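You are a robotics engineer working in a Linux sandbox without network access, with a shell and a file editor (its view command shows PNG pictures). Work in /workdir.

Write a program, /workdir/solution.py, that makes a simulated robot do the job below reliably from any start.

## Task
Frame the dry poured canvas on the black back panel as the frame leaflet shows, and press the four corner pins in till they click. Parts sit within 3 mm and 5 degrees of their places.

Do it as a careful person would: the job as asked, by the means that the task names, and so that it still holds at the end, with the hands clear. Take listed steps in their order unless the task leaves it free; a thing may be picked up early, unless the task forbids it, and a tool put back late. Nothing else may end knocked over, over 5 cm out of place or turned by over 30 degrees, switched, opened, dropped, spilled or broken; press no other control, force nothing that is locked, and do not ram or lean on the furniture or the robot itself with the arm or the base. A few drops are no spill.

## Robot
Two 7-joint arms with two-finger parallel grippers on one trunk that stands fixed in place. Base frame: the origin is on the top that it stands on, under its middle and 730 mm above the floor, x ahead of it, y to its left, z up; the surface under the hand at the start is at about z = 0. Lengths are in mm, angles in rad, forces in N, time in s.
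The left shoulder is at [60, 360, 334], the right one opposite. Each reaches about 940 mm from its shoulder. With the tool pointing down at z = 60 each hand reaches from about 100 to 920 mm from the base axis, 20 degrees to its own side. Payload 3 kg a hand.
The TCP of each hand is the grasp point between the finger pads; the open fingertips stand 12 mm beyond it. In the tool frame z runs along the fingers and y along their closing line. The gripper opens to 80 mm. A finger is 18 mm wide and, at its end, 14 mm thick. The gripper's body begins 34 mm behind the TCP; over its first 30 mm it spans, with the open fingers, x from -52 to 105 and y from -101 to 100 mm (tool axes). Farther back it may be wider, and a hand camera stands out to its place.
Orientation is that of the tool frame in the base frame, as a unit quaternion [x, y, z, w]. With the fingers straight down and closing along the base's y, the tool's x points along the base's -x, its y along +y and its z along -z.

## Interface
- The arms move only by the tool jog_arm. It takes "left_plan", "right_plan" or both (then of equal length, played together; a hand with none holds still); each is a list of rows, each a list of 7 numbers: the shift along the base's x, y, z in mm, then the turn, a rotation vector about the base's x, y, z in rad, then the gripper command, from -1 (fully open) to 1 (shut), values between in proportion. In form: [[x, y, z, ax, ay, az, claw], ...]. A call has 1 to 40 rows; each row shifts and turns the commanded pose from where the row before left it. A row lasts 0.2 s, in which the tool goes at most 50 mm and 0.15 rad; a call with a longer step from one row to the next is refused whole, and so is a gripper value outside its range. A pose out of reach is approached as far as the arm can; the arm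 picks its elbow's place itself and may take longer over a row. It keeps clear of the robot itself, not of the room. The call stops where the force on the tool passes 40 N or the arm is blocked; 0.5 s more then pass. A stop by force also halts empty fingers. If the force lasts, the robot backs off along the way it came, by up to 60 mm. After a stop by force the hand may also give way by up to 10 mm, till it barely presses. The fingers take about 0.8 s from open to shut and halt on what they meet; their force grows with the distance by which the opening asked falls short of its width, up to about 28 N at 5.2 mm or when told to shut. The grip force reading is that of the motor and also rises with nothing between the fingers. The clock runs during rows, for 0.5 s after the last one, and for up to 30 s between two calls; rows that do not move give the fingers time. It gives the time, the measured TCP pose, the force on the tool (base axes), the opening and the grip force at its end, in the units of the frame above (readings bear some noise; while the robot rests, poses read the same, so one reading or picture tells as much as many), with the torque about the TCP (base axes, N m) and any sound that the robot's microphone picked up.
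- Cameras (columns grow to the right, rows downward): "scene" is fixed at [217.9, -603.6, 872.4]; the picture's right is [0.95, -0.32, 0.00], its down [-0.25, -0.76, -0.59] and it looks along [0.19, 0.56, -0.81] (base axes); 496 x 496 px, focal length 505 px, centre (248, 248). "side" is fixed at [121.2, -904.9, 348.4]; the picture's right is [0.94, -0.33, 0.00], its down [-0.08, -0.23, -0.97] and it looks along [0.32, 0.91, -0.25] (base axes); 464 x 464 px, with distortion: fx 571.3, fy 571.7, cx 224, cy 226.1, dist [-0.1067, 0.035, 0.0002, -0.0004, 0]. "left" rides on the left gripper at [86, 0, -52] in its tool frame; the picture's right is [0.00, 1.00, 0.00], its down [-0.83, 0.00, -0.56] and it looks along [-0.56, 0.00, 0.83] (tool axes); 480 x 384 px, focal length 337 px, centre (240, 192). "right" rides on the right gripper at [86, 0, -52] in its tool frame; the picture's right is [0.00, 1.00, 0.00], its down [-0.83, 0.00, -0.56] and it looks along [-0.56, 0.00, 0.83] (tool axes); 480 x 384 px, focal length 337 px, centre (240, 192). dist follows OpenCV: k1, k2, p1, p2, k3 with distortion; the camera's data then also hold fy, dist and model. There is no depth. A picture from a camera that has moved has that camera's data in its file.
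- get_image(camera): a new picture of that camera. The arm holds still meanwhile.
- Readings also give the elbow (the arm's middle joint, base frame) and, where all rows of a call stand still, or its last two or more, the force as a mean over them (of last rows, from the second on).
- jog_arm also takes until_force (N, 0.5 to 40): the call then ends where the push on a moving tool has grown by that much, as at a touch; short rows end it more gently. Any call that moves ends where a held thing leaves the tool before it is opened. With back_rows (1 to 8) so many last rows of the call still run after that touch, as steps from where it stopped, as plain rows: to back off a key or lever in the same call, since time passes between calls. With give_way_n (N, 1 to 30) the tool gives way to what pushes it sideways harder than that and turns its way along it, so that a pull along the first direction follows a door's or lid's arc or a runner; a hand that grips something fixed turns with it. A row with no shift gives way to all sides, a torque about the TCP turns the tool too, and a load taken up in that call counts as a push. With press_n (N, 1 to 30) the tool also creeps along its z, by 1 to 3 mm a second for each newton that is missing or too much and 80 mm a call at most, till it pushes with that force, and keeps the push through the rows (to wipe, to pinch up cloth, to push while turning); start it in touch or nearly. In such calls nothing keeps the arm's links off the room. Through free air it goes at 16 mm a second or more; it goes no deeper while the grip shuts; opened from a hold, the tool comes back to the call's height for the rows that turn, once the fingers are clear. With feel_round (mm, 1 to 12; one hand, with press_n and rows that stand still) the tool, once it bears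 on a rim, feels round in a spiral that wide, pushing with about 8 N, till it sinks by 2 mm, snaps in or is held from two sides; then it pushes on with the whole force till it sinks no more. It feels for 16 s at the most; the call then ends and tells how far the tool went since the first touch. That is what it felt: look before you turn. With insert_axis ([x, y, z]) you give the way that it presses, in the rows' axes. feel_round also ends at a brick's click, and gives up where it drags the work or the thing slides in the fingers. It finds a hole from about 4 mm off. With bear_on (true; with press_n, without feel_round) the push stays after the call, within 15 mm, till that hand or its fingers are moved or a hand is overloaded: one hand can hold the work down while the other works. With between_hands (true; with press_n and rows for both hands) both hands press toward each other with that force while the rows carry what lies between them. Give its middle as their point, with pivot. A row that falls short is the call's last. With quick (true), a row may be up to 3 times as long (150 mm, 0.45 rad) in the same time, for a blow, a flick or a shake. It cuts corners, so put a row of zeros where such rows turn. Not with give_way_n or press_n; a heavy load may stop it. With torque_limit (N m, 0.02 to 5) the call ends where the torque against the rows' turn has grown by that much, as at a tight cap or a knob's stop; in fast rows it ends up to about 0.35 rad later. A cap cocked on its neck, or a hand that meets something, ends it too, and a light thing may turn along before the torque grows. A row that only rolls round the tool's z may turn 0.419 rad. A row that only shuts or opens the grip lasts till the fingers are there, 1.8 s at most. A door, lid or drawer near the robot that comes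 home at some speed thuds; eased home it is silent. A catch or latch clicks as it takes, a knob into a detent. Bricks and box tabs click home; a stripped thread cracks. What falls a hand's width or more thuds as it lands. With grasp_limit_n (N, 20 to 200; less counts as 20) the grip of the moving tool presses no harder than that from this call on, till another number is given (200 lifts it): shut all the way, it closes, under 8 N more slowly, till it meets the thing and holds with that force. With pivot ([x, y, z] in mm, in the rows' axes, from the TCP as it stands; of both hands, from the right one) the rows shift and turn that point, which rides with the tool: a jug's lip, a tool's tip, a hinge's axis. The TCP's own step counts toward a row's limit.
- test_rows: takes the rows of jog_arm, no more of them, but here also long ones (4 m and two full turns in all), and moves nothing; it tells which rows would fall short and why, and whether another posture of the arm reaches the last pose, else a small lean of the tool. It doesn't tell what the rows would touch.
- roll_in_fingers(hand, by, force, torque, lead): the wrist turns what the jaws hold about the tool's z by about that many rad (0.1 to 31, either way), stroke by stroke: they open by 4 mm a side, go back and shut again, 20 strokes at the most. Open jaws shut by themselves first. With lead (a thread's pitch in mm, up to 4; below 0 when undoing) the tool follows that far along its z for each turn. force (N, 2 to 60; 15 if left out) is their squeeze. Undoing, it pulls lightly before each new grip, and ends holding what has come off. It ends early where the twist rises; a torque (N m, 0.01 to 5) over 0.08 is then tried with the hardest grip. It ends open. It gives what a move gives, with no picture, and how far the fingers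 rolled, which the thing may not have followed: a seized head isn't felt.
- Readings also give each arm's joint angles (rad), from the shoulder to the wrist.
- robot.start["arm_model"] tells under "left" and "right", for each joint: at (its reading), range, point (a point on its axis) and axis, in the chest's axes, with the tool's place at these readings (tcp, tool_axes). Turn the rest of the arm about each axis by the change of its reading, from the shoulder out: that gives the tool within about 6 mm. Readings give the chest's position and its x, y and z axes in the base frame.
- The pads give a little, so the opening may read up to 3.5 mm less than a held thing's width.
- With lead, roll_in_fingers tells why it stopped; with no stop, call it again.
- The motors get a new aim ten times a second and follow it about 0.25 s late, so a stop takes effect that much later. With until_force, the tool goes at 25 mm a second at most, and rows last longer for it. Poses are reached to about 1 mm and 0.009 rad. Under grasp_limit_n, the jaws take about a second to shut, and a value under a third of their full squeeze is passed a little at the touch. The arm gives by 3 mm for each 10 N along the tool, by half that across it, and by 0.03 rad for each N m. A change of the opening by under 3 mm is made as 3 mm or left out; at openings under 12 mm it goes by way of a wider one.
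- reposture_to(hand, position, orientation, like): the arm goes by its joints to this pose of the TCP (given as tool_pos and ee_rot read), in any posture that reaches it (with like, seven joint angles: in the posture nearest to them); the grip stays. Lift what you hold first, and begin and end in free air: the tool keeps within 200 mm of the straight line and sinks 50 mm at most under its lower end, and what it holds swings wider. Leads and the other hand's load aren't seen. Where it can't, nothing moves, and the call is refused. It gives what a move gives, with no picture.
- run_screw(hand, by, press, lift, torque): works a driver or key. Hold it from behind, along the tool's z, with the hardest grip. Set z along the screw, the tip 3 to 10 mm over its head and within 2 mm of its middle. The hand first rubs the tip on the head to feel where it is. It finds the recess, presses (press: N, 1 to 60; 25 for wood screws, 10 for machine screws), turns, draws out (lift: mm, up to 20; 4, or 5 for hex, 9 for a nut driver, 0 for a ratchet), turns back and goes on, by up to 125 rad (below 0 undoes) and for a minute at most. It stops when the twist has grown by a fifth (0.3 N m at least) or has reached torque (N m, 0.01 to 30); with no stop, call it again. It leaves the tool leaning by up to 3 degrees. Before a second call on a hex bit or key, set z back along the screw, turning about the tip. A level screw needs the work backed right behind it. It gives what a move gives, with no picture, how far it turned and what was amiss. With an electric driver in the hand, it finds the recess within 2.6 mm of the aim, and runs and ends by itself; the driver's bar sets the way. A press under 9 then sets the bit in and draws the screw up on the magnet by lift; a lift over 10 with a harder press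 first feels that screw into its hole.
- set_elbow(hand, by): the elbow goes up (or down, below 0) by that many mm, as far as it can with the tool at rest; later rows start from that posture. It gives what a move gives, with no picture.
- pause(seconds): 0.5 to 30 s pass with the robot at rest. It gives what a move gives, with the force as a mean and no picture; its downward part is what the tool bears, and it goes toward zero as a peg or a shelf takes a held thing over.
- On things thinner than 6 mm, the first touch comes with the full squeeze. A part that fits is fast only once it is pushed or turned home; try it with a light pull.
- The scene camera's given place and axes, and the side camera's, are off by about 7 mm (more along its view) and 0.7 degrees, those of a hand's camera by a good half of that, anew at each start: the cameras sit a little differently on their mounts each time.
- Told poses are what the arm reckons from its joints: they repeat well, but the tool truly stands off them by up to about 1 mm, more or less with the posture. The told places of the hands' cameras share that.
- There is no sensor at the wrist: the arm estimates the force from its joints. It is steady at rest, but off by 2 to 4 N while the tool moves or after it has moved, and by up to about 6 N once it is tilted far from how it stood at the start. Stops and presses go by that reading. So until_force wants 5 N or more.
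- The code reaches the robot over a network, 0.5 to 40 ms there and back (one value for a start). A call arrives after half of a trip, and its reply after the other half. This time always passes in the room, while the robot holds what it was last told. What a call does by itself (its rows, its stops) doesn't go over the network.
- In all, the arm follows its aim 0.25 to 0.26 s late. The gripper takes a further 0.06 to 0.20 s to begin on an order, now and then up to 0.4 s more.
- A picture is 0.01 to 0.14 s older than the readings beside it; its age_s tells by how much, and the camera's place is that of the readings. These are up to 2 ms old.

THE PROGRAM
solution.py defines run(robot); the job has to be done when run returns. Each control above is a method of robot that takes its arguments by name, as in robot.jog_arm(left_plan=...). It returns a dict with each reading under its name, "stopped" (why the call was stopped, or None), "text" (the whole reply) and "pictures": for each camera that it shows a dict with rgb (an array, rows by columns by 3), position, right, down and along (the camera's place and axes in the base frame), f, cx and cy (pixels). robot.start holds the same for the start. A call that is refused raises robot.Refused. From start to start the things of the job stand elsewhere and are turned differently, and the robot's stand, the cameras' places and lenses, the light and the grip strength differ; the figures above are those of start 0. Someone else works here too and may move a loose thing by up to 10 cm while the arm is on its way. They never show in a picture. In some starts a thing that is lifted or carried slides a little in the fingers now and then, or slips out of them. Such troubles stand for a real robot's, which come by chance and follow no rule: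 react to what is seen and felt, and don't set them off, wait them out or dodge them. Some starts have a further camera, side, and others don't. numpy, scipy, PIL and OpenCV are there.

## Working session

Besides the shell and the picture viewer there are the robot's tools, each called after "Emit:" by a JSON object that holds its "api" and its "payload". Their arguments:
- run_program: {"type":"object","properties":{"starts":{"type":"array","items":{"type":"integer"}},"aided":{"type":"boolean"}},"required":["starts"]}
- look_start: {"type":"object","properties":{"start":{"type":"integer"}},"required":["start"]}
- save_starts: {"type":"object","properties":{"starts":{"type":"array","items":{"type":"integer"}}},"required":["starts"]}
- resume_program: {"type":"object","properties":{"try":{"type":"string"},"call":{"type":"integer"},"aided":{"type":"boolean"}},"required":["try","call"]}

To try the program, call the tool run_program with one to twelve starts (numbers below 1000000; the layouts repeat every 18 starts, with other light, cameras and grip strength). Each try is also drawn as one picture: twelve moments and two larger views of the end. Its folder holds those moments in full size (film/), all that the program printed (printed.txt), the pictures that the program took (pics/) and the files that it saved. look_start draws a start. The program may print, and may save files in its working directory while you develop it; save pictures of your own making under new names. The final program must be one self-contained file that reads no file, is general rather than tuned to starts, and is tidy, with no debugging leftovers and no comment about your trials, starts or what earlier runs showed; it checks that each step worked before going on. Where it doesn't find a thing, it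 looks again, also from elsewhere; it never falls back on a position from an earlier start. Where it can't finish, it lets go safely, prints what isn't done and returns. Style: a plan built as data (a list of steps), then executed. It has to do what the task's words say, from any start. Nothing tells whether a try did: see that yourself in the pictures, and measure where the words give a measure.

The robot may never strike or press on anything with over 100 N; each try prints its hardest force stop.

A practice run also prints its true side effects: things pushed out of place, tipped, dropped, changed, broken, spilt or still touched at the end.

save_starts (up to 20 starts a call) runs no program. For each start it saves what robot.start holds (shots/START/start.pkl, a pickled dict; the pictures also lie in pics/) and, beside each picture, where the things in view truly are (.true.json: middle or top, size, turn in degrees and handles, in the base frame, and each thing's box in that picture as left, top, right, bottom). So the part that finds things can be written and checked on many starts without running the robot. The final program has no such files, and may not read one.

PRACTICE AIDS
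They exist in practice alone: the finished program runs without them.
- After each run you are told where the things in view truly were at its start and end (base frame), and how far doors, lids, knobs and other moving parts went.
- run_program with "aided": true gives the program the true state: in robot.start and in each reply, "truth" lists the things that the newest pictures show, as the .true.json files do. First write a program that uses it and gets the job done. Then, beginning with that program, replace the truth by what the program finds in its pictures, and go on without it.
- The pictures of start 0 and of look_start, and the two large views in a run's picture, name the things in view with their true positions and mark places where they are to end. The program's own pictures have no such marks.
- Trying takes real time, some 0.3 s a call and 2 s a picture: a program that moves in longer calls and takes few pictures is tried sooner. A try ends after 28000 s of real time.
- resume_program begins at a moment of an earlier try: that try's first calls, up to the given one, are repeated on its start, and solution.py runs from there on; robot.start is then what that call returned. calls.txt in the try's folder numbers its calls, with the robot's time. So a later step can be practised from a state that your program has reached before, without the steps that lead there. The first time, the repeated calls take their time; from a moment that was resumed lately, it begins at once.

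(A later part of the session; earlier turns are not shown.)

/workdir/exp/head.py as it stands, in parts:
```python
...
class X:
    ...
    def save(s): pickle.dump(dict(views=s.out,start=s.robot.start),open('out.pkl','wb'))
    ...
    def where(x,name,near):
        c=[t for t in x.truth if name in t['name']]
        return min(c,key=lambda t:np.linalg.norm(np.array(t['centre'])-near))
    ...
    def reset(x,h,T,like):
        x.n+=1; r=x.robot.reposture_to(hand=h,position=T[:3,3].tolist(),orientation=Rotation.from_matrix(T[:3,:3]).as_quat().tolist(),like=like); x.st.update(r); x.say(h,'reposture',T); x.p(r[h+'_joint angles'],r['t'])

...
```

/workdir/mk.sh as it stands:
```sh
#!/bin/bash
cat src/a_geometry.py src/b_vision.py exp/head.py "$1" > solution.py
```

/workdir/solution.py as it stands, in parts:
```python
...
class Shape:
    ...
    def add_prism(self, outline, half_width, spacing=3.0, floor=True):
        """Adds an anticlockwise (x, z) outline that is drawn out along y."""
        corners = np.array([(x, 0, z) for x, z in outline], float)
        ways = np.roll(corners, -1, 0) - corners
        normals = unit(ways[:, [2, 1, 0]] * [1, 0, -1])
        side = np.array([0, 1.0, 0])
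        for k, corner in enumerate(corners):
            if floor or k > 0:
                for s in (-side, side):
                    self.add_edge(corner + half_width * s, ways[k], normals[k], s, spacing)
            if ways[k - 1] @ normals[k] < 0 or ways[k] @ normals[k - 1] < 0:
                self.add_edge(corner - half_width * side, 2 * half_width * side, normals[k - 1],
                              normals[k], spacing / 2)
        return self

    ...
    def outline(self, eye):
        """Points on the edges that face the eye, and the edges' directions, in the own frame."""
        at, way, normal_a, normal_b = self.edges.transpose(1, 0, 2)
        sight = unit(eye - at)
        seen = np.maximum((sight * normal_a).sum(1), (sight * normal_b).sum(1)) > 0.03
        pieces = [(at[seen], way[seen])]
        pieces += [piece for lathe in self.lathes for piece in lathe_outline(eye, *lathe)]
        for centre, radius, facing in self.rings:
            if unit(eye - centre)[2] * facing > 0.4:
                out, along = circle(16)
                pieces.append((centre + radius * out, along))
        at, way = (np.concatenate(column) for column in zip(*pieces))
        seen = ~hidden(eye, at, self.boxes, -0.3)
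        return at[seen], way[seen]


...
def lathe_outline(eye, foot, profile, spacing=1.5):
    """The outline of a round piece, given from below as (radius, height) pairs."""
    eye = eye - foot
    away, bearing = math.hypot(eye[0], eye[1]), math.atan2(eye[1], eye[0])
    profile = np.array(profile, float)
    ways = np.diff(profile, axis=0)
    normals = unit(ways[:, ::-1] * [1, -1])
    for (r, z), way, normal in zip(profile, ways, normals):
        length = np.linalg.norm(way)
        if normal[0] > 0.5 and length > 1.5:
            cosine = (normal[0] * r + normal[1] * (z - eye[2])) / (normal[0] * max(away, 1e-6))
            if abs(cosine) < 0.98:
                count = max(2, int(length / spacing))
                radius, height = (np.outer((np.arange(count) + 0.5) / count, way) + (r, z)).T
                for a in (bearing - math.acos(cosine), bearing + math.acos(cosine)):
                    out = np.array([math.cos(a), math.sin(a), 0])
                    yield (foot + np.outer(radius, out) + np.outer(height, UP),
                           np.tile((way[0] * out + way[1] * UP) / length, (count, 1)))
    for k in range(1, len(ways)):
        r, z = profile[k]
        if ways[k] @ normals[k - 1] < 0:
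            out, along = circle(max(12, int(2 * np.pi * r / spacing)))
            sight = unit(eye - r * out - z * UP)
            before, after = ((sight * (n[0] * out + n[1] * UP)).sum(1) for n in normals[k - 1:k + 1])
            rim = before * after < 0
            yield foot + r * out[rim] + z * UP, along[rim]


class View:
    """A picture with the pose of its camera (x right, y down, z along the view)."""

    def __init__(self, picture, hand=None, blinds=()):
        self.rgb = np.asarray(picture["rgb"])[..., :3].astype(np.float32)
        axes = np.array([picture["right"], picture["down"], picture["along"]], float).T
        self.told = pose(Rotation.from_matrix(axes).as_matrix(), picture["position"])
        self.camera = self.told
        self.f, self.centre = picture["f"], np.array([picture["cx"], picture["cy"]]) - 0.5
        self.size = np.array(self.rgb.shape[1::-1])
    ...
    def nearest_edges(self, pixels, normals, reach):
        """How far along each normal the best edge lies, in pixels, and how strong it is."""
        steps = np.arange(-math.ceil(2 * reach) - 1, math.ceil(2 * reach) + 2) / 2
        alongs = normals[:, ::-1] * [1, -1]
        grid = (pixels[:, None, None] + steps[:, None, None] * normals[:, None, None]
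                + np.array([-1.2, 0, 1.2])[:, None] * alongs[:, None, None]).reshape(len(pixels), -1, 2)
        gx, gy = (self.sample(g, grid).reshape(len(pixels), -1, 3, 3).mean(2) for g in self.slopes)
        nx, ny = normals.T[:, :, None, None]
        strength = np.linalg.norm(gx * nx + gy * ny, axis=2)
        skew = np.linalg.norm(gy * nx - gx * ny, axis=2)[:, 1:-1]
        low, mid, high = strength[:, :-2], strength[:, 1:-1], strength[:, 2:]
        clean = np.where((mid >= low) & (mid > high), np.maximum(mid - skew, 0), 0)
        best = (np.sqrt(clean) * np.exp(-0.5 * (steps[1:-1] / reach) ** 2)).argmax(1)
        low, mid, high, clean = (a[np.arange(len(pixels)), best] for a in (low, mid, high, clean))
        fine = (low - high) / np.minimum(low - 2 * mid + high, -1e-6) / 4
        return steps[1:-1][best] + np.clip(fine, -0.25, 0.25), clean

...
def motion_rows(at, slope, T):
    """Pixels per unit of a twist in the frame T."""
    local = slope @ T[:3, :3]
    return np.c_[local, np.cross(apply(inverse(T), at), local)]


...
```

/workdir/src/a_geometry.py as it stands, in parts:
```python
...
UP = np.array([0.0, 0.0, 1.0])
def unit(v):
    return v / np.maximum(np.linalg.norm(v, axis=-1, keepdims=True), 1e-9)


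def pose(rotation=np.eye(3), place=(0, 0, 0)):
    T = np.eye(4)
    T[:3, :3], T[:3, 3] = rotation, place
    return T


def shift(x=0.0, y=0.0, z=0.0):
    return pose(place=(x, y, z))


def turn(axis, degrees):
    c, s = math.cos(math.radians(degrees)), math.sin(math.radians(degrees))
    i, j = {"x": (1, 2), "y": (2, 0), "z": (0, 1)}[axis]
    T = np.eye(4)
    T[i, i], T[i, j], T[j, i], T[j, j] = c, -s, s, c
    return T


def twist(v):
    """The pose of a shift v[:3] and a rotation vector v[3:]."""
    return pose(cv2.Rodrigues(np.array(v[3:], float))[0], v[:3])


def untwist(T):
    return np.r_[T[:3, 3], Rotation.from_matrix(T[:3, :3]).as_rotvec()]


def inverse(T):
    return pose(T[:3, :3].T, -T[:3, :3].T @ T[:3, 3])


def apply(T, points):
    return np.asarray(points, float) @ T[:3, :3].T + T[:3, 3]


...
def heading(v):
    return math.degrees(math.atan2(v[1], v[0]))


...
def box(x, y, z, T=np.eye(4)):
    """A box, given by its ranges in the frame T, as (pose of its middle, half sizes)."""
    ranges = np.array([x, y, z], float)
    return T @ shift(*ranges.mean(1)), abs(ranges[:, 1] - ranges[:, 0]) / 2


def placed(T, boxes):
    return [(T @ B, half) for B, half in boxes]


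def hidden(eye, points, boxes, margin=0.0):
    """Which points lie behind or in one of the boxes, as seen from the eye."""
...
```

```bash
cd /workdir && mkdir -p old && cp src/b_vision.py old/b_vision_0.py && sed -i 's#src/b_vision.py#old/b_vision_0.py#' mk.sh && python3 - <<'E'
s=open('src/a_geometry.py').read()
s=s.replace('''def pose(rotation''','''def ramp(x, low, high):
    """0 at low and 1 at high."""
    return np.clip((x - low) / (high - low), 0, 1)


def wrapped(degrees):
    return (degrees + 180) % 360 - 180


def pose(rotation''')
open('src/a_geometry.py','w').write(s)
E
cat > src/b_vision.py <<'E'


# ---------------------------------------------------------------------------------------------
# Shapes, pictures, and the fit of a shape's outline to pictures.
# ---------------------------------------------------------------------------------------------

class Shape:
    """A rigid thing: the boxes it fills, its straight edges and its round pieces along z."""

    def __init__(self, name, boxes, colour=None, long_axis=0, rounding=0.3):
        self.name, self.boxes, self.colour = name, boxes, colour
        self.long_axis, self.rounding = long_axis, rounding
        self.edges, self.lathes, self.rings = np.zeros((0, 4, 3)), [], []
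        corners = np.array([apply(B, s * half) for B, half in boxes for s in (-1, 1)])
        self.size = np.ptp(corners, axis=0)
        self.core = np.concatenate([apply(B, lattice(np.maximum(half - 3, 0), max(half) / 5))
                                    for B, half in boxes])

    def add_edge(self, start, way, normal_a, normal_b, spacing):
        length = np.linalg.norm(way)
        if length > 5:
            shares = np.linspace(1.5, length - 1.5, max(2, int(length / spacing))) / length
            rows = [(start + s * way, way / length, normal_a, normal_b) for s in shares]
            self.edges = np.concatenate([self.edges, rows])

    def add_prism(self, outline, half_width, y=0.0, spacing=4.0):
        """Adds an anticlockwise (x, z) outline that is drawn out along y."""
        corners = np.array([(x, y, z) for x, z in outline], float)
        ways = np.roll(corners, -1, 0) - corners
        normals = unit(ways[:, [2, 1, 0]] * [1, 0, -1])
        side = np.array([0, 1.0, 0])
        for k, corner in enumerate(corners):
            for s in (-side, side):
                self.add_edge(corner + half_width * s, ways[k], normals[k], s, spacing)
            if ways[k] @ normals[k - 1] < 0:
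                self.add_edge(corner - half_width * side, 2 * half_width * side, normals[k - 1],
                              normals[k], spacing if half_width > 20 else spacing / 2)
        return self

    def add_blocks(self, boxes, spacing=4.0):
        for B, (a, b, c) in boxes:
            x, y, z = B[:3, 3]
            self.add_prism([(x - a, z - c), (x + a, z - c), (x + a, z + c), (x - a, z + c)], b, y, spacing)
        return self

    def outline(self, eye):
        """Points on the edges that face the eye, and the edges' directions, in the own frame."""
        at, way, normal_a, normal_b = self.edges.transpose(1, 0, 2)
        sight = unit(eye - at)
        seen = np.maximum((sight * normal_a).sum(1), (sight * normal_b).sum(1)) > 0.03
        pieces = [(at[seen], way[seen])]
        pieces += [piece for lathe in self.lathes for piece in lathe_outline(eye, *lathe)]
        for centre, radius, facing in self.rings:
            if unit(eye - centre)[2] * facing > 0.4:
                out, along = circle(12)
                pieces.append((centre + radius * out, along))
        at, way = (np.concatenate(column) for column in zip(*pieces))
        seen = ~hidden(eye, at, self.boxes, -self.rounding)
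        return at[seen], way[seen]


def lattice(half, spacing):
    """Points that fill a box about the origin."""
    lines = [np.linspace(-h, h, math.ceil(2 * h / spacing) + 1) for h in half]
    return np.stack(np.meshgrid(*lines), -1).reshape(-1, len(half))


def circle(count):
    a = np.arange(count) * 2 * np.pi / count
    return np.c_[np.cos(a), np.sin(a), 0 * a], np.c_[-np.sin(a), np.cos(a), 0 * a]


def lathe_outline(eye, foot, profile, spacing=1.5):
    """The outline of a round piece, given from below as (radius, height) pairs."""
    eye = eye - foot
    away, bearing = math.hypot(eye[0], eye[1]), math.atan2(eye[1], eye[0])
    profile = np.array(profile, float)
    ways = np.diff(profile, axis=0)
    normals = unit(ways[:, ::-1] * [1, -1])
    for (r, z), way, normal in zip(profile, ways, normals):
        length = np.linalg.norm(way)
        if normal[0] > 0.5 and length > 1.5:
            cosine = (normal[0] * r + normal[1] * (z - eye[2])) / (normal[0] * max(away, 1e-6))
            if abs(cosine) < 0.98:
                count = max(2, int(length / spacing))
                radius, height = (np.outer((np.arange(count) + 0.5) / count, way) + (r, z)).T
                for a in (bearing - math.acos(cosine), bearing + math.acos(cosine)):
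                    out = np.array([math.cos(a), math.sin(a), 0])
                    yield (foot + np.outer(radius, out) + np.outer(height, UP),
                           np.tile((way[0] * out + way[1] * UP) / length, (count, 1)))
    for k in range(1, len(ways)):
        r, z = profile[k]
        if ways[k] @ normals[k - 1] < 0:
            out, along = circle(max(12, int(2 * np.pi * r / spacing)))
            sight = unit(eye - r * out - z * UP)
            before, after = ((sight * (n[0] * out + n[1] * UP)).sum(1) for n in normals[k - 1:k + 1])
            rim = before * after < 0
            yield foot + r * out[rim] + z * UP, along[rim]


def tints(rgb):
    """The logarithms of red and of blue over green."""
    return np.log((rgb[..., [0, 2]] + 3) / (rgb[..., 1:2] + 3))


# Each colour is told by its tints, taken against those of the wooden board, and its lightness.

def white(red, blue, light):
    return ramp(np.hypot(red + 0.09, (blue - 0.2) / 2), 0.09, 0.05) * ramp(light, 0.3, 0.5)


def brown(red, blue, light):
    return ramp(red + 0.45 * blue, 0.03, 0.08) * ramp(blue, 0.25, 0.15) * ramp(light, 0.05, 0.12)


def brass(red, blue, light):
    return ramp(red + 0.45 * blue, -0.025, -0.08) * ramp(red, -0.06, -0.01) * ramp(light, 0.05, 0.12)


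def painted(red, blue, light):
    return np.maximum(ramp(blue, 0.3, 0.45), ramp(red, -0.18, -0.28)) * ramp(light, 0.1, 0.2)


def black(red, blue, light):
    return ramp(light, 0.75, 0.55)


class View:
    """A picture with the pose of its camera (x right, y down, z along the view)."""

    def __init__(self, picture, lens, blinds):
        self.rgb = np.asarray(picture["rgb"])[..., :3].astype(np.float32)
        self.smooth = cv2.GaussianBlur(self.rgb, (0, 0), 0.7)
        axes = np.array([picture["right"], picture["down"], picture["along"]], float).T
        self.told = pose(Rotation.from_matrix(axes).as_matrix(), picture["position"])
        self.f, self.centre = picture["f"], np.array([picture["cx"], picture["cy"]]) - 0.5
        self.size = np.array(self.rgb.shape[1::-1])
        self.lens, self.blinds, self.layers = lens, list(blinds), {}

    @property
    def camera(self):
        return self.told @ self.lens.error

    @property
    def eye(self):
        return self.camera[:3, 3]

    def mask(self, colour):
        """How surely each pixel has that colour."""
        if colour not in self.layers:
            red, blue = np.moveaxis(tints(self.smooth) - self.lens.board_tints, -1, 0)
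            grey = self.smooth.mean(2)
            self.layers[colour] = colour(red, blue, grey / np.percentile(grey, 70)).astype(np.float32)
        return self.layers[colour]

    def slopes(self, colour):
        """The picture's gradients. Brass shines, so its edges are taken from its yellowness."""
        key = "yellowness" if colour is brass else "rgb"
        if key not in self.layers:
            image = self.smooth
            if colour is brass:
                yellowness = np.clip(1 - (image[..., 2] + 4) / (image[..., 0] + 4), 0, 0.8)
                image = np.dstack([200 * yellowness, 0.3 * image.mean(2), 20 * self.mask(brass)])
            self.layers[key] = [cv2.Scharr(image, -1, dx, 1 - dx, scale=1 / 32) for dx in (1, 0)]
        return self.layers[key]

    def project(self, points):
        local = apply(inverse(self.camera), points)
        return self.f * local[..., :2] / np.maximum(local[..., 2:], 1) + self.centre

    def shows(self, points, boxes=()):
        pixels = self.project(points)
        seen = ((pixels >= 3) & (pixels <= self.size - 4)).all(1)
        seen[seen] = ~hidden(self.eye, points[seen], self.blinds + list(boxes))
        return seen

    def drawn(self, shape, T, boxes=()):
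        """The visible outline of a shape at pose T: points, their pixels and normals in the
        picture, and which of them lie on lengthwise edges."""
        at, way = shape.outline(apply(inverse(T), self.eye))
        at = apply(T, at)
        seen = self.shows(at, boxes)
        at, way = at[seen], way[seen]
        pixels = self.project(at)
        normals = unit(self.project(at + 0.1 * way @ T[:3, :3].T) - pixels)[:, ::-1] * [1, -1]
        return at, pixels, normals, abs(way[:, shape.long_axis]) > 0.99

    def nearest_edges(self, pixels, normals, reach, colour):
        """How far along each normal the best edge lies, in pixels, and how strong it is."""
        steps = np.arange(-math.ceil(2 * reach) - 1, math.ceil(2 * reach) + 2) / 2
        alongs = normals[:, ::-1] * [1, -1]
        grid = (pixels[:, None, None] + steps[:, None, None] * normals[:, None, None]
                + np.array([-1.2, 0, 1.2])[:, None] * alongs[:, None, None]).reshape(len(pixels), -1, 2)
        gx, gy = (sampled(g, grid).reshape(len(pixels), -1, 3, 3).mean(2) for g in self.slopes(colour))
        nx, ny = normals.T[:, :, None, None]
        strength = np.linalg.norm(gx * nx + gy * ny, axis=2)
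        skew = np.linalg.norm(gy * nx - gx * ny, axis=2)[:, 1:-1]
        low, mid, high = strength[:, :-2], strength[:, 1:-1], strength[:, 2:]
        clean = np.where((mid >= low) & (mid > high), np.maximum(mid - skew, 0), 0)
        best = (np.sqrt(clean) * np.exp(-0.5 * (steps[1:-1] / reach) ** 2)).argmax(1)
        low, mid, high, clean = (a[np.arange(len(pixels)), best] for a in (low, mid, high, clean))
        fine = (low - high) / np.minimum(low - 2 * mid + high, -1e-6) / 4
        return steps[1:-1][best] + np.clip(fine, -0.25, 0.25), clean

    def edge_equations(self, shape, T, reach, boxes=()):
        """Outline points, their pixels per mm of shift, their misfits with weights, and which
        of them lie on lengthwise edges."""
        at, pixels, normals, lengthwise = self.drawn(shape, T, boxes)
        if not len(at):
            return at, at, np.zeros(0), np.zeros(0), lengthwise
        misfit, strength = self.nearest_edges(pixels, normals, reach, shape.colour)
        local = apply(inverse(self.camera), at)
        depth = local[:, 2:]
        slope = np.c_[normals, -(normals * local[:, :2]).sum(1, keepdims=True) / depth] * self.f / depth
        weight = ramp(strength, 1, 7) / (1 + (misfit / (0.3 * reach)) ** 2)
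        return at, slope @ self.camera[:3, :3].T, misfit, weight, lengthwise


def sampled(image, pixels):
    """An image's values at a grid of pixels."""
    return cv2.remap(image, pixels.astype(np.float32), None, cv2.INTER_LINEAR,
                     borderMode=cv2.BORDER_REPLICATE)


def motion_rows(at, slope, T):
    """Pixels per unit of a twist in the frame T."""
    local = slope @ T[:3, :3]
    return np.c_[local, np.cross(apply(inverse(T), at), local)]


def stiffness(spread):
    return np.diag(1 / (np.array(spread, float) * [1, 1, 1, *[np.pi / 180] * 3] + 1e-6) ** 2)


def colour_share(shape, T, views, boxes=()):
    """How much of a shape at pose T has its colour in the views, and how much of it they show."""
    core, values = apply(T, shape.core), []
    shown = np.zeros(len(core), bool)
    for view in views:
        seen = view.shows(core, boxes)
        shown |= seen
        if seen.any():
            values += list(sampled(view.mask(shape.colour), view.project(core[seen])[None])[0])
    return (float(np.mean(values)) if values else 0.0), float(shown.mean())


def fit(shape, T, views, spread, boxes=(), reaches=(6, 4, 3, 2, 1.5)):
    """Moves a shape onto the edges in the views. Spread is the doubt about T along its own axes,
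    in mm and degrees. Gives a score from 0 to 1 for how well the views bear it out, and the pose."""
    prior, first = stiffness(spread), T
    for reach in reaches:
        at, slope, misfit, weight, lengthwise = (np.concatenate(column) for column in zip(
            *(view.edge_equations(shape, T, reach, boxes) for view in views)))
        if len(at) < 12:
            return 0.0, T
        rows = motion_rows(at, slope, T)
        T = T @ twist(np.linalg.solve(rows.T * weight @ rows + prior,
                                      rows.T @ (weight * misfit) - prior @ untwist(inverse(first) @ T)))
    on_edge = (abs(misfit) < 1) & (weight > 0.08)
    score = math.sqrt(math.prod((on_edge[k].sum() + 1) / (k.sum() + 4) for k in (lengthwise, ~lengthwise)))
    if shape.colour:
        score *= ramp(colour_share(shape, T, views, boxes)[0], 0.1, 0.4 if shape.colour is painted else 0.75)
    return float(score), T


def best_fit(guesses, views, spread, boxes=(), reaches=(8, 5, 3)):
    """Tries (shape, pose) guesses and refines the likeliest. Gives (score, pose, shape)."""
    tried = sorted(((*fit(shape, T, views, spread, boxes, reaches), shape) for shape, T in guesses),
                   key=lambda t: -t[0])
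    return max(((*fit(shape, T, views, spread, boxes), shape) for _, T, shape in tried[:3]),
               key=lambda t: t[0])


def rectangles(views, colour, size, z, cell, count, boxes=()):
    """Looks for level rectangles of one colour at about height z. Gives their poses, best first."""
    eyes = np.array([view.eye for view in views])
    axes = np.array([view.camera[:3, 2] for view in views])
    aims = eyes[:, :2] + axes[:, :2] * (z - eyes[:, 2:]) / np.minimum(axes[:, 2:], -0.5)
    middle = (aims.min(0) + aims.max(0)) / 2
    half = int((np.linalg.norm(aims - middle, axis=1) + 0.85 * (eyes[:, 2] - z)).max() / cell)
    flat = lattice((half, half), 1).reshape(2 * half + 1, -1, 2) * cell + middle
    ground = np.dstack([flat, np.full(flat.shape[:2], z)])
    sums = np.zeros((*flat.shape[:2], 4), np.float32)
    for view in views:
        pixels = view.project(ground)
        coarse = view.shows(ground[::3, ::3].reshape(-1, 3), boxes).reshape(len(ground[::3]), -1)
        seen = np.kron(coarse, np.ones((3, 3), bool))[:len(flat), :len(flat)]
        image = sampled(view.smooth, pixels)
        gx, gy = (cv2.Scharr(image, -1, dx, 1 - dx, scale=1 / 32) for dx in (1, 0))
        energy = (gx * gx + gy * gy).sum(2) + 30
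        sums += seen[..., None] * np.dstack([(gy * gy - gx * gx).sum(2) / energy, -2 * (gx * gy).sum(2) / energy,
                                             sampled(view.mask(colour), pixels), np.ones_like(energy)])
    features = sums[..., :3] / np.maximum(sums[..., 3:], 1)
    length, width = (int(s / cell / 2) for s in size)
    best = np.zeros((*flat.shape[:2], 2), np.float32)
    for yaw in np.arange(0, 90 if length == width else 180, 500 / size[0]):
        spin = cv2.getRotationMatrix2D((half, half), yaw, 1)
        cosine, sine, filled = cv2.split(cv2.warpAffine(features, spin, features.shape[:2]))
        along = cosine * math.cos(math.radians(2 * yaw)) + sine * math.sin(math.radians(2 * yaw))
        sides = cv2.blur(cv2.dilate(np.maximum(along, 0), np.ones((3, 1))), (2 * length + 1, 1))
        ends = cv2.blur(cv2.dilate(np.maximum(-along, 0), np.ones((1, 5))), (1, 2 * width + 1))
        score = (np.sqrt(np.maximum(np.roll(sides, width, 0) * np.roll(sides, -width, 0), 0))
                 * (0.6 + np.roll(ends, length, 1) + np.roll(ends, -length, 1))
                 * cv2.blur(filled, (2 * length + 1, 2 * width - 1)) ** 2)
        score = cv2.warpAffine(score, spin, score.shape, flags=cv2.WARP_INVERSE_MAP)
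        better = score > best[..., 0]
        best[better, 0], best[better, 1] = score[better], yaw
    found = []
    while len(found) < count and best[..., 0].max() > 0.03:
        peak = np.unravel_index(best[..., 0].argmax(), flat.shape[:2])
        found.append(shift(*ground[peak]) @ turn("z", best[peak][1]))
        near = (abs(apply(inverse(found[-1]), ground)[..., :2]) < np.multiply(size, 0.3) + (0, 4)).all(2)
        best[near] = 0
    return found
E
cat > src/c_model.py <<'E'


# ---------------------------------------------------------------------------------------------
# The kit, the bench and the gripper. A part's frame lies in its middle. The bench's frame lies
# on the table under the middle of the back panel, with the pin holder towards -y.
# ---------------------------------------------------------------------------------------------

BOARD_TOP, PANEL_TOP, CANVAS_TOP, FRAME_TOP = 12.0, 21.0, 54.0, 55.0
BOTH = (-1, 1)


def make_spacer():
    spacer = Shape("spacer", [box((-74, 74), (-10, 10), (-12.5, 3.5)),
                              box((-49, 49), (-10, 10), (3.5, 12.5))], white)
    half = [(74, -12.5), (74, 3.5), (49, 3.5), (49, 9.5), (46, 12.5)]
    return spacer.add_prism(half + [(-x, z) for x, z in half[::-1]], 10)


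def make_rail(name, side):
    """A rail whose tongues are its lower half (side -1) or its upper half (side 1)."""
    rail = Shape(name, [box((-100, 100), (-10, 10), (0, 17 * side)),
                        box((-79.5, 79.5), (-10, 10), (0, -17 * side))], brown)
    half = [(79.5, -17 * side), (79.5, 0), (100, 0), (100, 17 * side)][::side]
    rail.rings = [(np.array([90.0 * s, 0, max(0, 17 * side)]), 3.6, 1) for s in BOTH]
    return rail.add_prism(half + [(-x, z) for x, z in half[::-1]], 10)


def make_pin():
    pin = Shape("pin", [box((-7.5, 7.5), (-7.5, 7.5), (15.5, 24.5)), box((-3, 3), (-3, 3), (-24.5, 15.5))],
                brass, long_axis=2, rounding=2.3)
    pin.lathes = [(np.zeros(3), [(0, -24.5), (1.5, -24.5), (3, -21.5), (3, 15.5), (7.5, 15.5), (7.5, 24),
                                 (7, 24.5), (0, 24.5)])]
    pin.core = np.array([(0, 0, z) for z in range(-20, 15, 3)]
                        + [(x, y, 20) for x, y in lattice((3.5, 3.5), 3.5)], float)
    return pin


def make_canvas():
    slab = [box((-75, 75), (-75, 75), (-8.5, 8.5))]
    return Shape("canvas", slab, painted).add_blocks(slab)


PEGS = [(a * x, b * y) for x, y in ((40, 30), (90, 40), (40, 90)) for a in BOTH for b in BOTH]
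CORNERS = [(90 * a, 90 * b) for a in BOTH for b in BOTH]


def make_panel():
    slab = [box((-100, 100), (-100, 100), (BOARD_TOP, PANEL_TOP))]
    panel = Shape("back panel", slab).add_blocks(slab)
    peg = [(0, 0), (3.8, 0), (3.8, 6), (2.7, 9), (0, 9)]
    panel.lathes = [(np.array([x, y, PANEL_TOP]), peg) for x, y in PEGS]
    panel.rings = [(np.array([x, y, PANEL_TOP]), 3.5, 1) for x, y in CORNERS]
    return panel


LEAN = turn("y", -60)


def make_leaflet():
    """The leaning sheet with the lines printed on it, in a frame at the middle of its foot."""
    leaflet = Shape("leaflet", [box((0, 303), (-210, 210), (-6, -1), LEAN),
                                box((152, 200), (-210, 210), (0, 262))], long_axis=1)
    lines = [((u, -200), (u, 200)) for u in (7, 138)] + [((u, -196), (u, -105)) for u in (19, 109)]
    lines += [((7, v), (200, v)) for v in (-210, -100, 0, 100, 210)]
    lines += [((19, v), (109, v)) for v in (-196, -105)]
    for line in lines:
        start, end = apply(LEAN, np.c_[line, (0, 0)])
        leaflet.add_edge(start, end - start, LEAN[:3, 2], LEAN[:3, 2], 8)
    return leaflet


SPACER, PIN, CANVAS, PANEL, LEAFLET = make_spacer(), make_pin(), make_canvas(), make_panel(), make_leaflet()
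LOWER_RAIL, UPPER_RAIL = make_rail("lower rail", -1), make_rail("upper rail", 1)

HOLDER = box((-92.5, 92.5), (-168, -147.6), (BOARD_TOP, 55))
BOARD = Shape("board", [box((-145, 145), (-380, 380), (0, BOARD_TOP)), HOLDER])
BOARD.add_blocks(BOARD.boxes, 8)
STOPS = [box((-40, 40), (100.2, 110.4), (BOARD_TOP, 19), turn("z", a)) for a in (0, 90, 180, 270)]
RESTS = [box((-14, 134), (y - 5, y + 5), (BOARD_TOP, 42)) for y in (-245, -314)]
FIXTURES = BOARD.boxes + PANEL.boxes + STOPS + RESTS
PEG_BOXES = [box((x - 4, x + 4), (y - 4, y + 4), (PANEL_TOP, 30)) for x, y in PEGS]
HOLDER_SOCKETS = [shift(x, -158, 39.5) for x in (-75, -25, 25, 75)]
LAUNDRY = [box((-135, 105), (-620, -405), (0, 45)), box((-132, 182), (398, 642), (0, 51)),
           box((-95, 145), (420, 625), (0, 120))]
WALLS = [box((-500, 600), (660, 900), (0, 2000)), box((430, 700), (-1000, 900), (0, 2000))]

# Where the leaflet puts each kind of part, in the bench's frame.
SEATS = {
    SPACER: [shift(40 * s, 0, 33.5) @ turn("z", 90) for s in BOTH],
    CANVAS: [shift(0, 0, 45.5)],
    LOWER_RAIL: [shift(90 * s, 0, 38) @ turn("z", 90) for s in BOTH],
    UPPER_RAIL: [shift(0, 90 * s, 38) for s in BOTH],
    PIN: [shift(x, y, 39.5) for x, y in CORNERS],
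}

DOWN = turn("y", 180)
FINGERTIP, FULL_OPENING = 12.0, 80.0
CAMERA_PLACE, CAMERA_LEAN = np.array([86.0, 0, -52]), 34.2
HAND_BOXES = [box((-23, 23), (-104, 104), (-60, -31)), box((-34, 34), (-104, 104), (-110, -60)),
              box((-56, -31), (-20, 20), (-86, -42)),
              box((-17, 17), (-17, 17), (-15, 15), shift(89.7, 0, -65.8) @ turn("y", 52)),
              box((25, 85), (-10, 10), (-98, -68)), box((-47, 47), (-47, 47), (-230, -108)),
              box((0, 75), (0, 75), (-150, -105))]


def finger_boxes(inside, outside):
    """The room that the fingers pass through between two openings."""
    return [b for s in BOTH for b in (
        box((-9, 9), (s * inside / 2, s * (outside / 2 + 14)), (-6, FINGERTIP)),
        box((-10.5, 10.5), (s * (inside / 2 + 3), s * (outside / 2 + 20)), (-14, -6)),
        box((-10.5, 10.5), (s * (inside / 2 + 6), s * (outside / 2 + 26)), (-34, -14)))]


def finger_blinds(T, opening):
    """What the fingers hide from their hand's camera."""
    return [box((-12, 12), (s * (opening / 2 - 1), s * (opening / 2 + 28)), (-40, 14), T) for s in BOTH]
E
cat > src/d_find.py <<'E'


# ---------------------------------------------------------------------------------------------
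# Finding things in pictures.
# ---------------------------------------------------------------------------------------------

class Lens:
    """How a hand's camera sits off its told pose, and the tints it gives the wooden board."""

    def __init__(self):
        self.error, self.board_tints = np.eye(4), np.zeros(2)


class Part:
    def __init__(self, shape, T):
        self.shape, self.T, self.seated = shape, T, False

    @property
    def place(self):
        return self.T[:3, 3]

    @property
    def boxes(self):
        return placed(self.T, self.shape.boxes)


LEVEL = (20, 20, 0, 0, 0, 5)
FREE = (8, 8, 8, 12, 12, 12)


def find_panel(view):
    """The bench's frame, roughly, or None if the picture does not show the back panel."""
    guesses = [(PANEL, shift(*T[:2, 3]) @ turn("z", (heading(T[:3, 0]) + 45) % 90 - 45))
               for T in rectangles([view], black, (200, 200), PANEL_TOP, 3, 3)]
    if guesses:
        score, T, _ = best_fit(guesses, [view], (20, 20, 5, 1, 1, 5))
        if score > 0.45:
            return shift(*T[:2, 3]) @ turn("z", heading(T[:3, 0]))
    return None


def calibrate(views, bench):
    """Finds the panel's pose and the cameras' mounting errors together, from views of the panel.
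    Gives the bench's frame and how well the worst view bears it out."""
    lenses = list(dict.fromkeys(view.lens for view in views))
    spreads = [(40, 40, 40, 6, 6, 6)] * len(lenses) + [(1e3, 1e3, 0, 0, 0, 100)]
    prior = np.diag(np.concatenate([np.diag(stiffness(spread)) for spread in spreads]))
    for reach in (14, 10, 7, 5, 3, 2, 2, 1.5):
        normal, pull = prior.copy(), np.zeros(len(prior))
        for view in views:
            at, slope, misfit, weight, _ = view.edge_equations(PANEL, bench, reach, placed(bench, STOPS))
            rows, k = np.zeros((len(at), len(prior))), 6 * lenses.index(view.lens)
            rows[:, k:k + 6], rows[:, -6:] = -motion_rows(at, slope, view.camera), motion_rows(at, slope, bench)
            normal += rows.T * weight @ rows
            pull += rows.T @ (weight * misfit)
        steps = np.linalg.solve(normal, pull).reshape(-1, 6)
        for lens, step in zip(lenses, steps):
            lens.error = lens.error @ twist(step)
        bench = bench @ twist(steps[-1])
    wood = apply(bench, [(x, y, BOARD_TOP) for x in (-135, -120, 120, 135) for y in range(-100, 101, 10)])
    for lens in lenses:
        colours = [sampled(view.smooth, view.project(wood)[None])[0][view.shows(wood)]
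                   for view in views if view.lens is lens]
        lens.board_tints = np.median(tints(np.concatenate(colours)), 0)
    return bench, min(fit(PANEL, bench, [view], (1, 1, 0, 0, 0, 0.3), placed(bench, STOPS), (2, 1.5))[0]
                      for view in views)


def find_leaflet(views, bench):
    """The leaflet's pose beyond the board, or None."""
    guesses = [(LEAFLET, bench @ shift(x) @ turn("z", a)) for x in range(152, 260, 9) for a in (-3, 3)]
    _, T, _ = best_fit(guesses, views, (20, 0, 0, 0, 0, 5), reaches=(6, 3))
    score, T, _ = best_fit([(LEAFLET, T @ shift(y=y)) for y in range(-180, 181, 10)], views, LEVEL,
                           reaches=(6, 3))
    return (score, T) if score > 0.05 else None


def floor_under(points, boxes):
    """The height of the highest of the upright boxes, or of the table, under each point."""
    heights = np.zeros(len(points))
    for B, half in boxes:
        inside = (abs(apply(inverse(B), points)[:, :2]) < half[:2]).all(1)
        heights[inside] = np.maximum(heights[inside], B[2, 3] + half[2])
    return heights


def moved_to_height(T, eye, z):
    """The pose at height z that looks like T from the eye."""
    return pose(T[:3, :3], eye + (T[:3, 3] - eye) * (z - eye[2]) / (T[2, 3] - eye[2]))


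def lying_bars(shapes, top, eye, boxes):
    """The ways in which bars may lie if their upper face looks like the rectangle at top."""
    length = shapes[0].size[0]
    outline = apply(top, np.c_[lattice((length / 2, 10), 10), np.zeros(3 * (math.ceil(length / 10) + 1))])
    floors = floor_under(outline, boxes)
    low, high = np.percentile(floors, [15, 85])
    stances = [(high, np.eye(4))]
    if high - low > 4:
        stances += [(low, np.eye(4))] + [((low + high) / 2 + 2, turn("x", 13 * s)) for s in BOTH]
    for shape, (floor, lean) in itertools.product(shapes, stances):
        for roll in (0, 90, -90):
            if roll == 0 or (lean[2, 2] == 1 and shape is not UPPER_RAIL):
                height = shape.size[2] if roll == 0 else shape.size[1]
                T = moved_to_height(top, eye, floor + height) @ lean @ shift(z=-height / 2) @ turn("x", roll)
                yield from ((shape, T @ shift(x)) for x in ((0,) if shape is not LOWER_RAIL else (-18, 0, 18)))


def lying_pins(top, eye, boxes):
    """The ways in which a pin may lie if it looks like the rectangle at top."""
    floors = floor_under(apply(top, [(-20, 0, 0), (0, 0, 0), (20, 0, 0)]), boxes)
    low, high = floors.min(), min(floors.max(), floors.min() + 12)
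    stances = [(low + 5, 83)]
    if high - low > 4:
        stances += [(high + 5, 83), (high, 65), (high + 1, 103), (high + 5, 117)]
    for (z, tilt), yaw in itertools.product(stances, (0, 180)):
        yield PIN, moved_to_height(top, eye, z) @ turn("z", yaw) @ turn("y", tilt)


def overlap(a, b):
    """How much of the one part's core lies within the other part."""
    core = apply(a.T, a.shape.core)
    return np.mean(np.any([(abs(apply(inverse(B), core)) < half).all(1) for B, half in b.boxes], 0))


def sighted(shapes, views, bench, boxes):
    """Everything in the views that looks like one of these like-coloured shapes, as (score, part)."""
    shape, fixtures = shapes[0], placed(bench, FIXTURES)
    if shape is PIN:
        tops = [(top, view) for view in views for top in rectangles([view], brass, (46, 6), 15, 1, 6, boxes)]
    else:
        z = 58 if shape is CANVAS else 7 + shape.size[2]
        tops = [(top, min(views, key=lambda view: np.linalg.norm(view.eye - top[:3, 3])))
                for top in rectangles(views, shape.colour, shape.size[:2], z, 2, 4 * len(SEATS[shape]) * len(shapes), boxes)]
    found = []
    for top, view in tops:
        if any(score > 0.6 and np.linalg.norm((part.place - top[:3, 3])[:2]) < 10 for score, part in found):
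            continue
        if shape is PIN:
            guesses = lying_pins(top, view.eye, fixtures)
        elif shape is CANVAS:
            guesses = [(CANVAS, moved_to_height(top, view.eye, z) @ shift(z=-8.5)) for z in (59, 47, 32)]
        else:
            guesses = lying_bars(shapes, top, view.eye, fixtures)
        near = [v for v in views if v.shows(apply(top, lattice(shape.size[[shape.long_axis, 1, 1]] * (0.4, 0, 0), 20))).any()]
        if near:
            score, T, kind = best_fit(list(guesses), near, FREE, boxes)
            found.append((score, Part(kind, T)))
    return sorted(found, key=lambda f: -f[0])
E
cat > dev.py <<'E'
import pickle, glob, sys, os, time
for f in sorted(glob.glob('/workdir/src/[a-y]_*.py')):
    exec(compile(open(f).read(), f, 'exec'))
from PIL import Image
np.set_printoptions(precision=1,suppress=True,linewidth=200)
def overlay(view, items, scale=2, crop=None, boxes=()):
    im=cv2.resize(view.rgb.astype(np.uint8),None,fx=scale,fy=scale,interpolation=cv2.INTER_CUBIC)
    allp=[]
    for shape,T in items:
        at,px,n,_=view.drawn(shape,T,boxes); allp.append(px)
        for p in px: cv2.circle(im,tuple(np.round(((p+0.5)*scale-0.5)*16).astype(int)),12,(0,255,255),-1,cv2.LINE_AA,4)
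    if crop is not None:
        c=np.concatenate(allp); c=(c.min(0)+c.max(0))/2*scale if len(c) else view.centre*scale
        im=cv2.getRectSubPix(im,crop,tuple(map(float,c)))
    return im[::-1,::-1]
def sheet(ims,out,cols):
    h=max(i.shape[0] for i in ims); w=max(i.shape[1] for i in ims)
    W=np.zeros((h*((len(ims)+cols-1)//cols),w*cols,3),np.uint8)
    for j,i in enumerate(ims): W[j//cols*h:j//cols*h+i.shape[0],j%cols*w:j%cols*w+i.shape[1]]=i
    Image.fromarray(W).save(out)
def load(run):
    D=pickle.load(open(run+'/out.pkl','rb')); V=[]; L={'left':Lens(),'right':Lens()}
    for v in D['views']:
        h=v['hand']; s=v['state']; T=pose(Rotation.from_quat(s[h+'_ee_rot']).as_matrix(),s[h+'_tool_pos'])
        w=View(v['pic'],L[h],finger_blinds(T,s[h+'_gripper_width'])); w.tool=T; w.tag=v['tag']; w.truth=v['truth']; w.state=s; w.hand=h; V.append(w)
    return V
def truths(V):
    return list({(t['name'],*t['centre']):t for v in V for t in v.truth}.values())
NAMES={'spacer':'canvas spacer','lower rail':'lower frame rail','upper rail':'upper frame rail','pin':'corner pin','canvas':'dry poured canvas'}
E
cat > /tmp/t1.py <<'E'
exec(open('/workdir/dev.py').read())
for run in sorted(glob.glob('runs/007_*')):
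    V=load(run); t0=time.time(); Tr=truths(V)
    B=find_panel(V[0]); t1=time.time()
    B2,q=calibrate([v for v in V if v.tag=='cal'],B); t2=time.time()
    S=[v for v in V if v.tag in('first','survey')]
    sb,Bd=fit(BOARD,B2,S,(2,2,0,0,0,1),placed(B2,PANEL.boxes))
    sl,L=find_leaflet([v for v in V if v.shows(apply(B2,[(220,y,60) for y in range(-200,201,50)])).sum()>2],B2); t3=time.time()
    tl=[t for t in Tr if 'leaflet' in t['name']][0]
    print(run[-3:],B[:2,3],B2[:2,3],'%.2f q %.2f'%(heading(B2[:3,0]),q),'board',Bd[:2,3],'%.2f %.2f'%(heading(Bd[:3,0]),sb),'leaf %.2f'%sl,apply(inverse(L),tl['centre']),'%.1f'%(heading(L[:3,0])-tl['yaw']-90),np.diff([t0,t1,t2,t3]))
E
python3 /tmp/t1.py
```

```text
180 [354.4 -52.3] [352.5 -52.4] 0.33 q 0.70 board [352.2 -52.6] 0.03 0.68 leaf 0.55 [ 53.5  99.6 133. ] 0.9 [1.  2.7 1.1]Traceback (most recent call last):
  File "/tmp/t1.py", line 8, in <module>
    sl,L=find_leaflet([v for v in V if v.shows(apply(B2,[(220,y,60) for y in range(-200,201,50)])).sum()>2],B2); t3=time.time()
         ~~~~~~~~~~~~^^^^^^^^^^^^^^^^^^^^^^^^^^^^^^^^^^^^^^^^^^^^^^^^^^^^^^^^^^^^^^^^^^^^^^^^^^^^^^^^^^^^^^^^^^
  File "/workdir/src/d_find.py", line 72, in find_leaflet
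    _, T, _ = best_fit(guesses, views, (20, 0, 0, 0, 0, 5), reaches=(6, 3))
              ~~~~~~~~^^^^^^^^^^^^^^^^^^^^^^^^^^^^^^^^^^^^^^^^^^^^^^^^^^^^^
  File "/workdir/src/b_vision.py", line 268, in best_fit
    tried = sorted(((*fit(shape, T, views, spread, boxes, reaches), shape) for shape, T in guesses),
                   key=lambda t: -t[0])
  File "/workdir/src/b_vision.py", line 268, in <genexpr>
    tried = sorted(((*fit(shape, T, views, spread, boxes, reaches), shape) for shape, T in guesses),
                      ~~~^^^^^^^^^^^^^^^^^^^^^^^^^^^^^^^^^^^^^^^^^
  File "/workdir/src/b_vision.py", line 252, in fit
    at, slope, misfit, weight, lengthwise = (np.concatenate(column) for column in zip(
    ^^^^^^^^^^^^^^^^^^^^^^^^^^^^^^^^^^^^^
ValueError: not enough values to unpack (expected 5, got 0)
```

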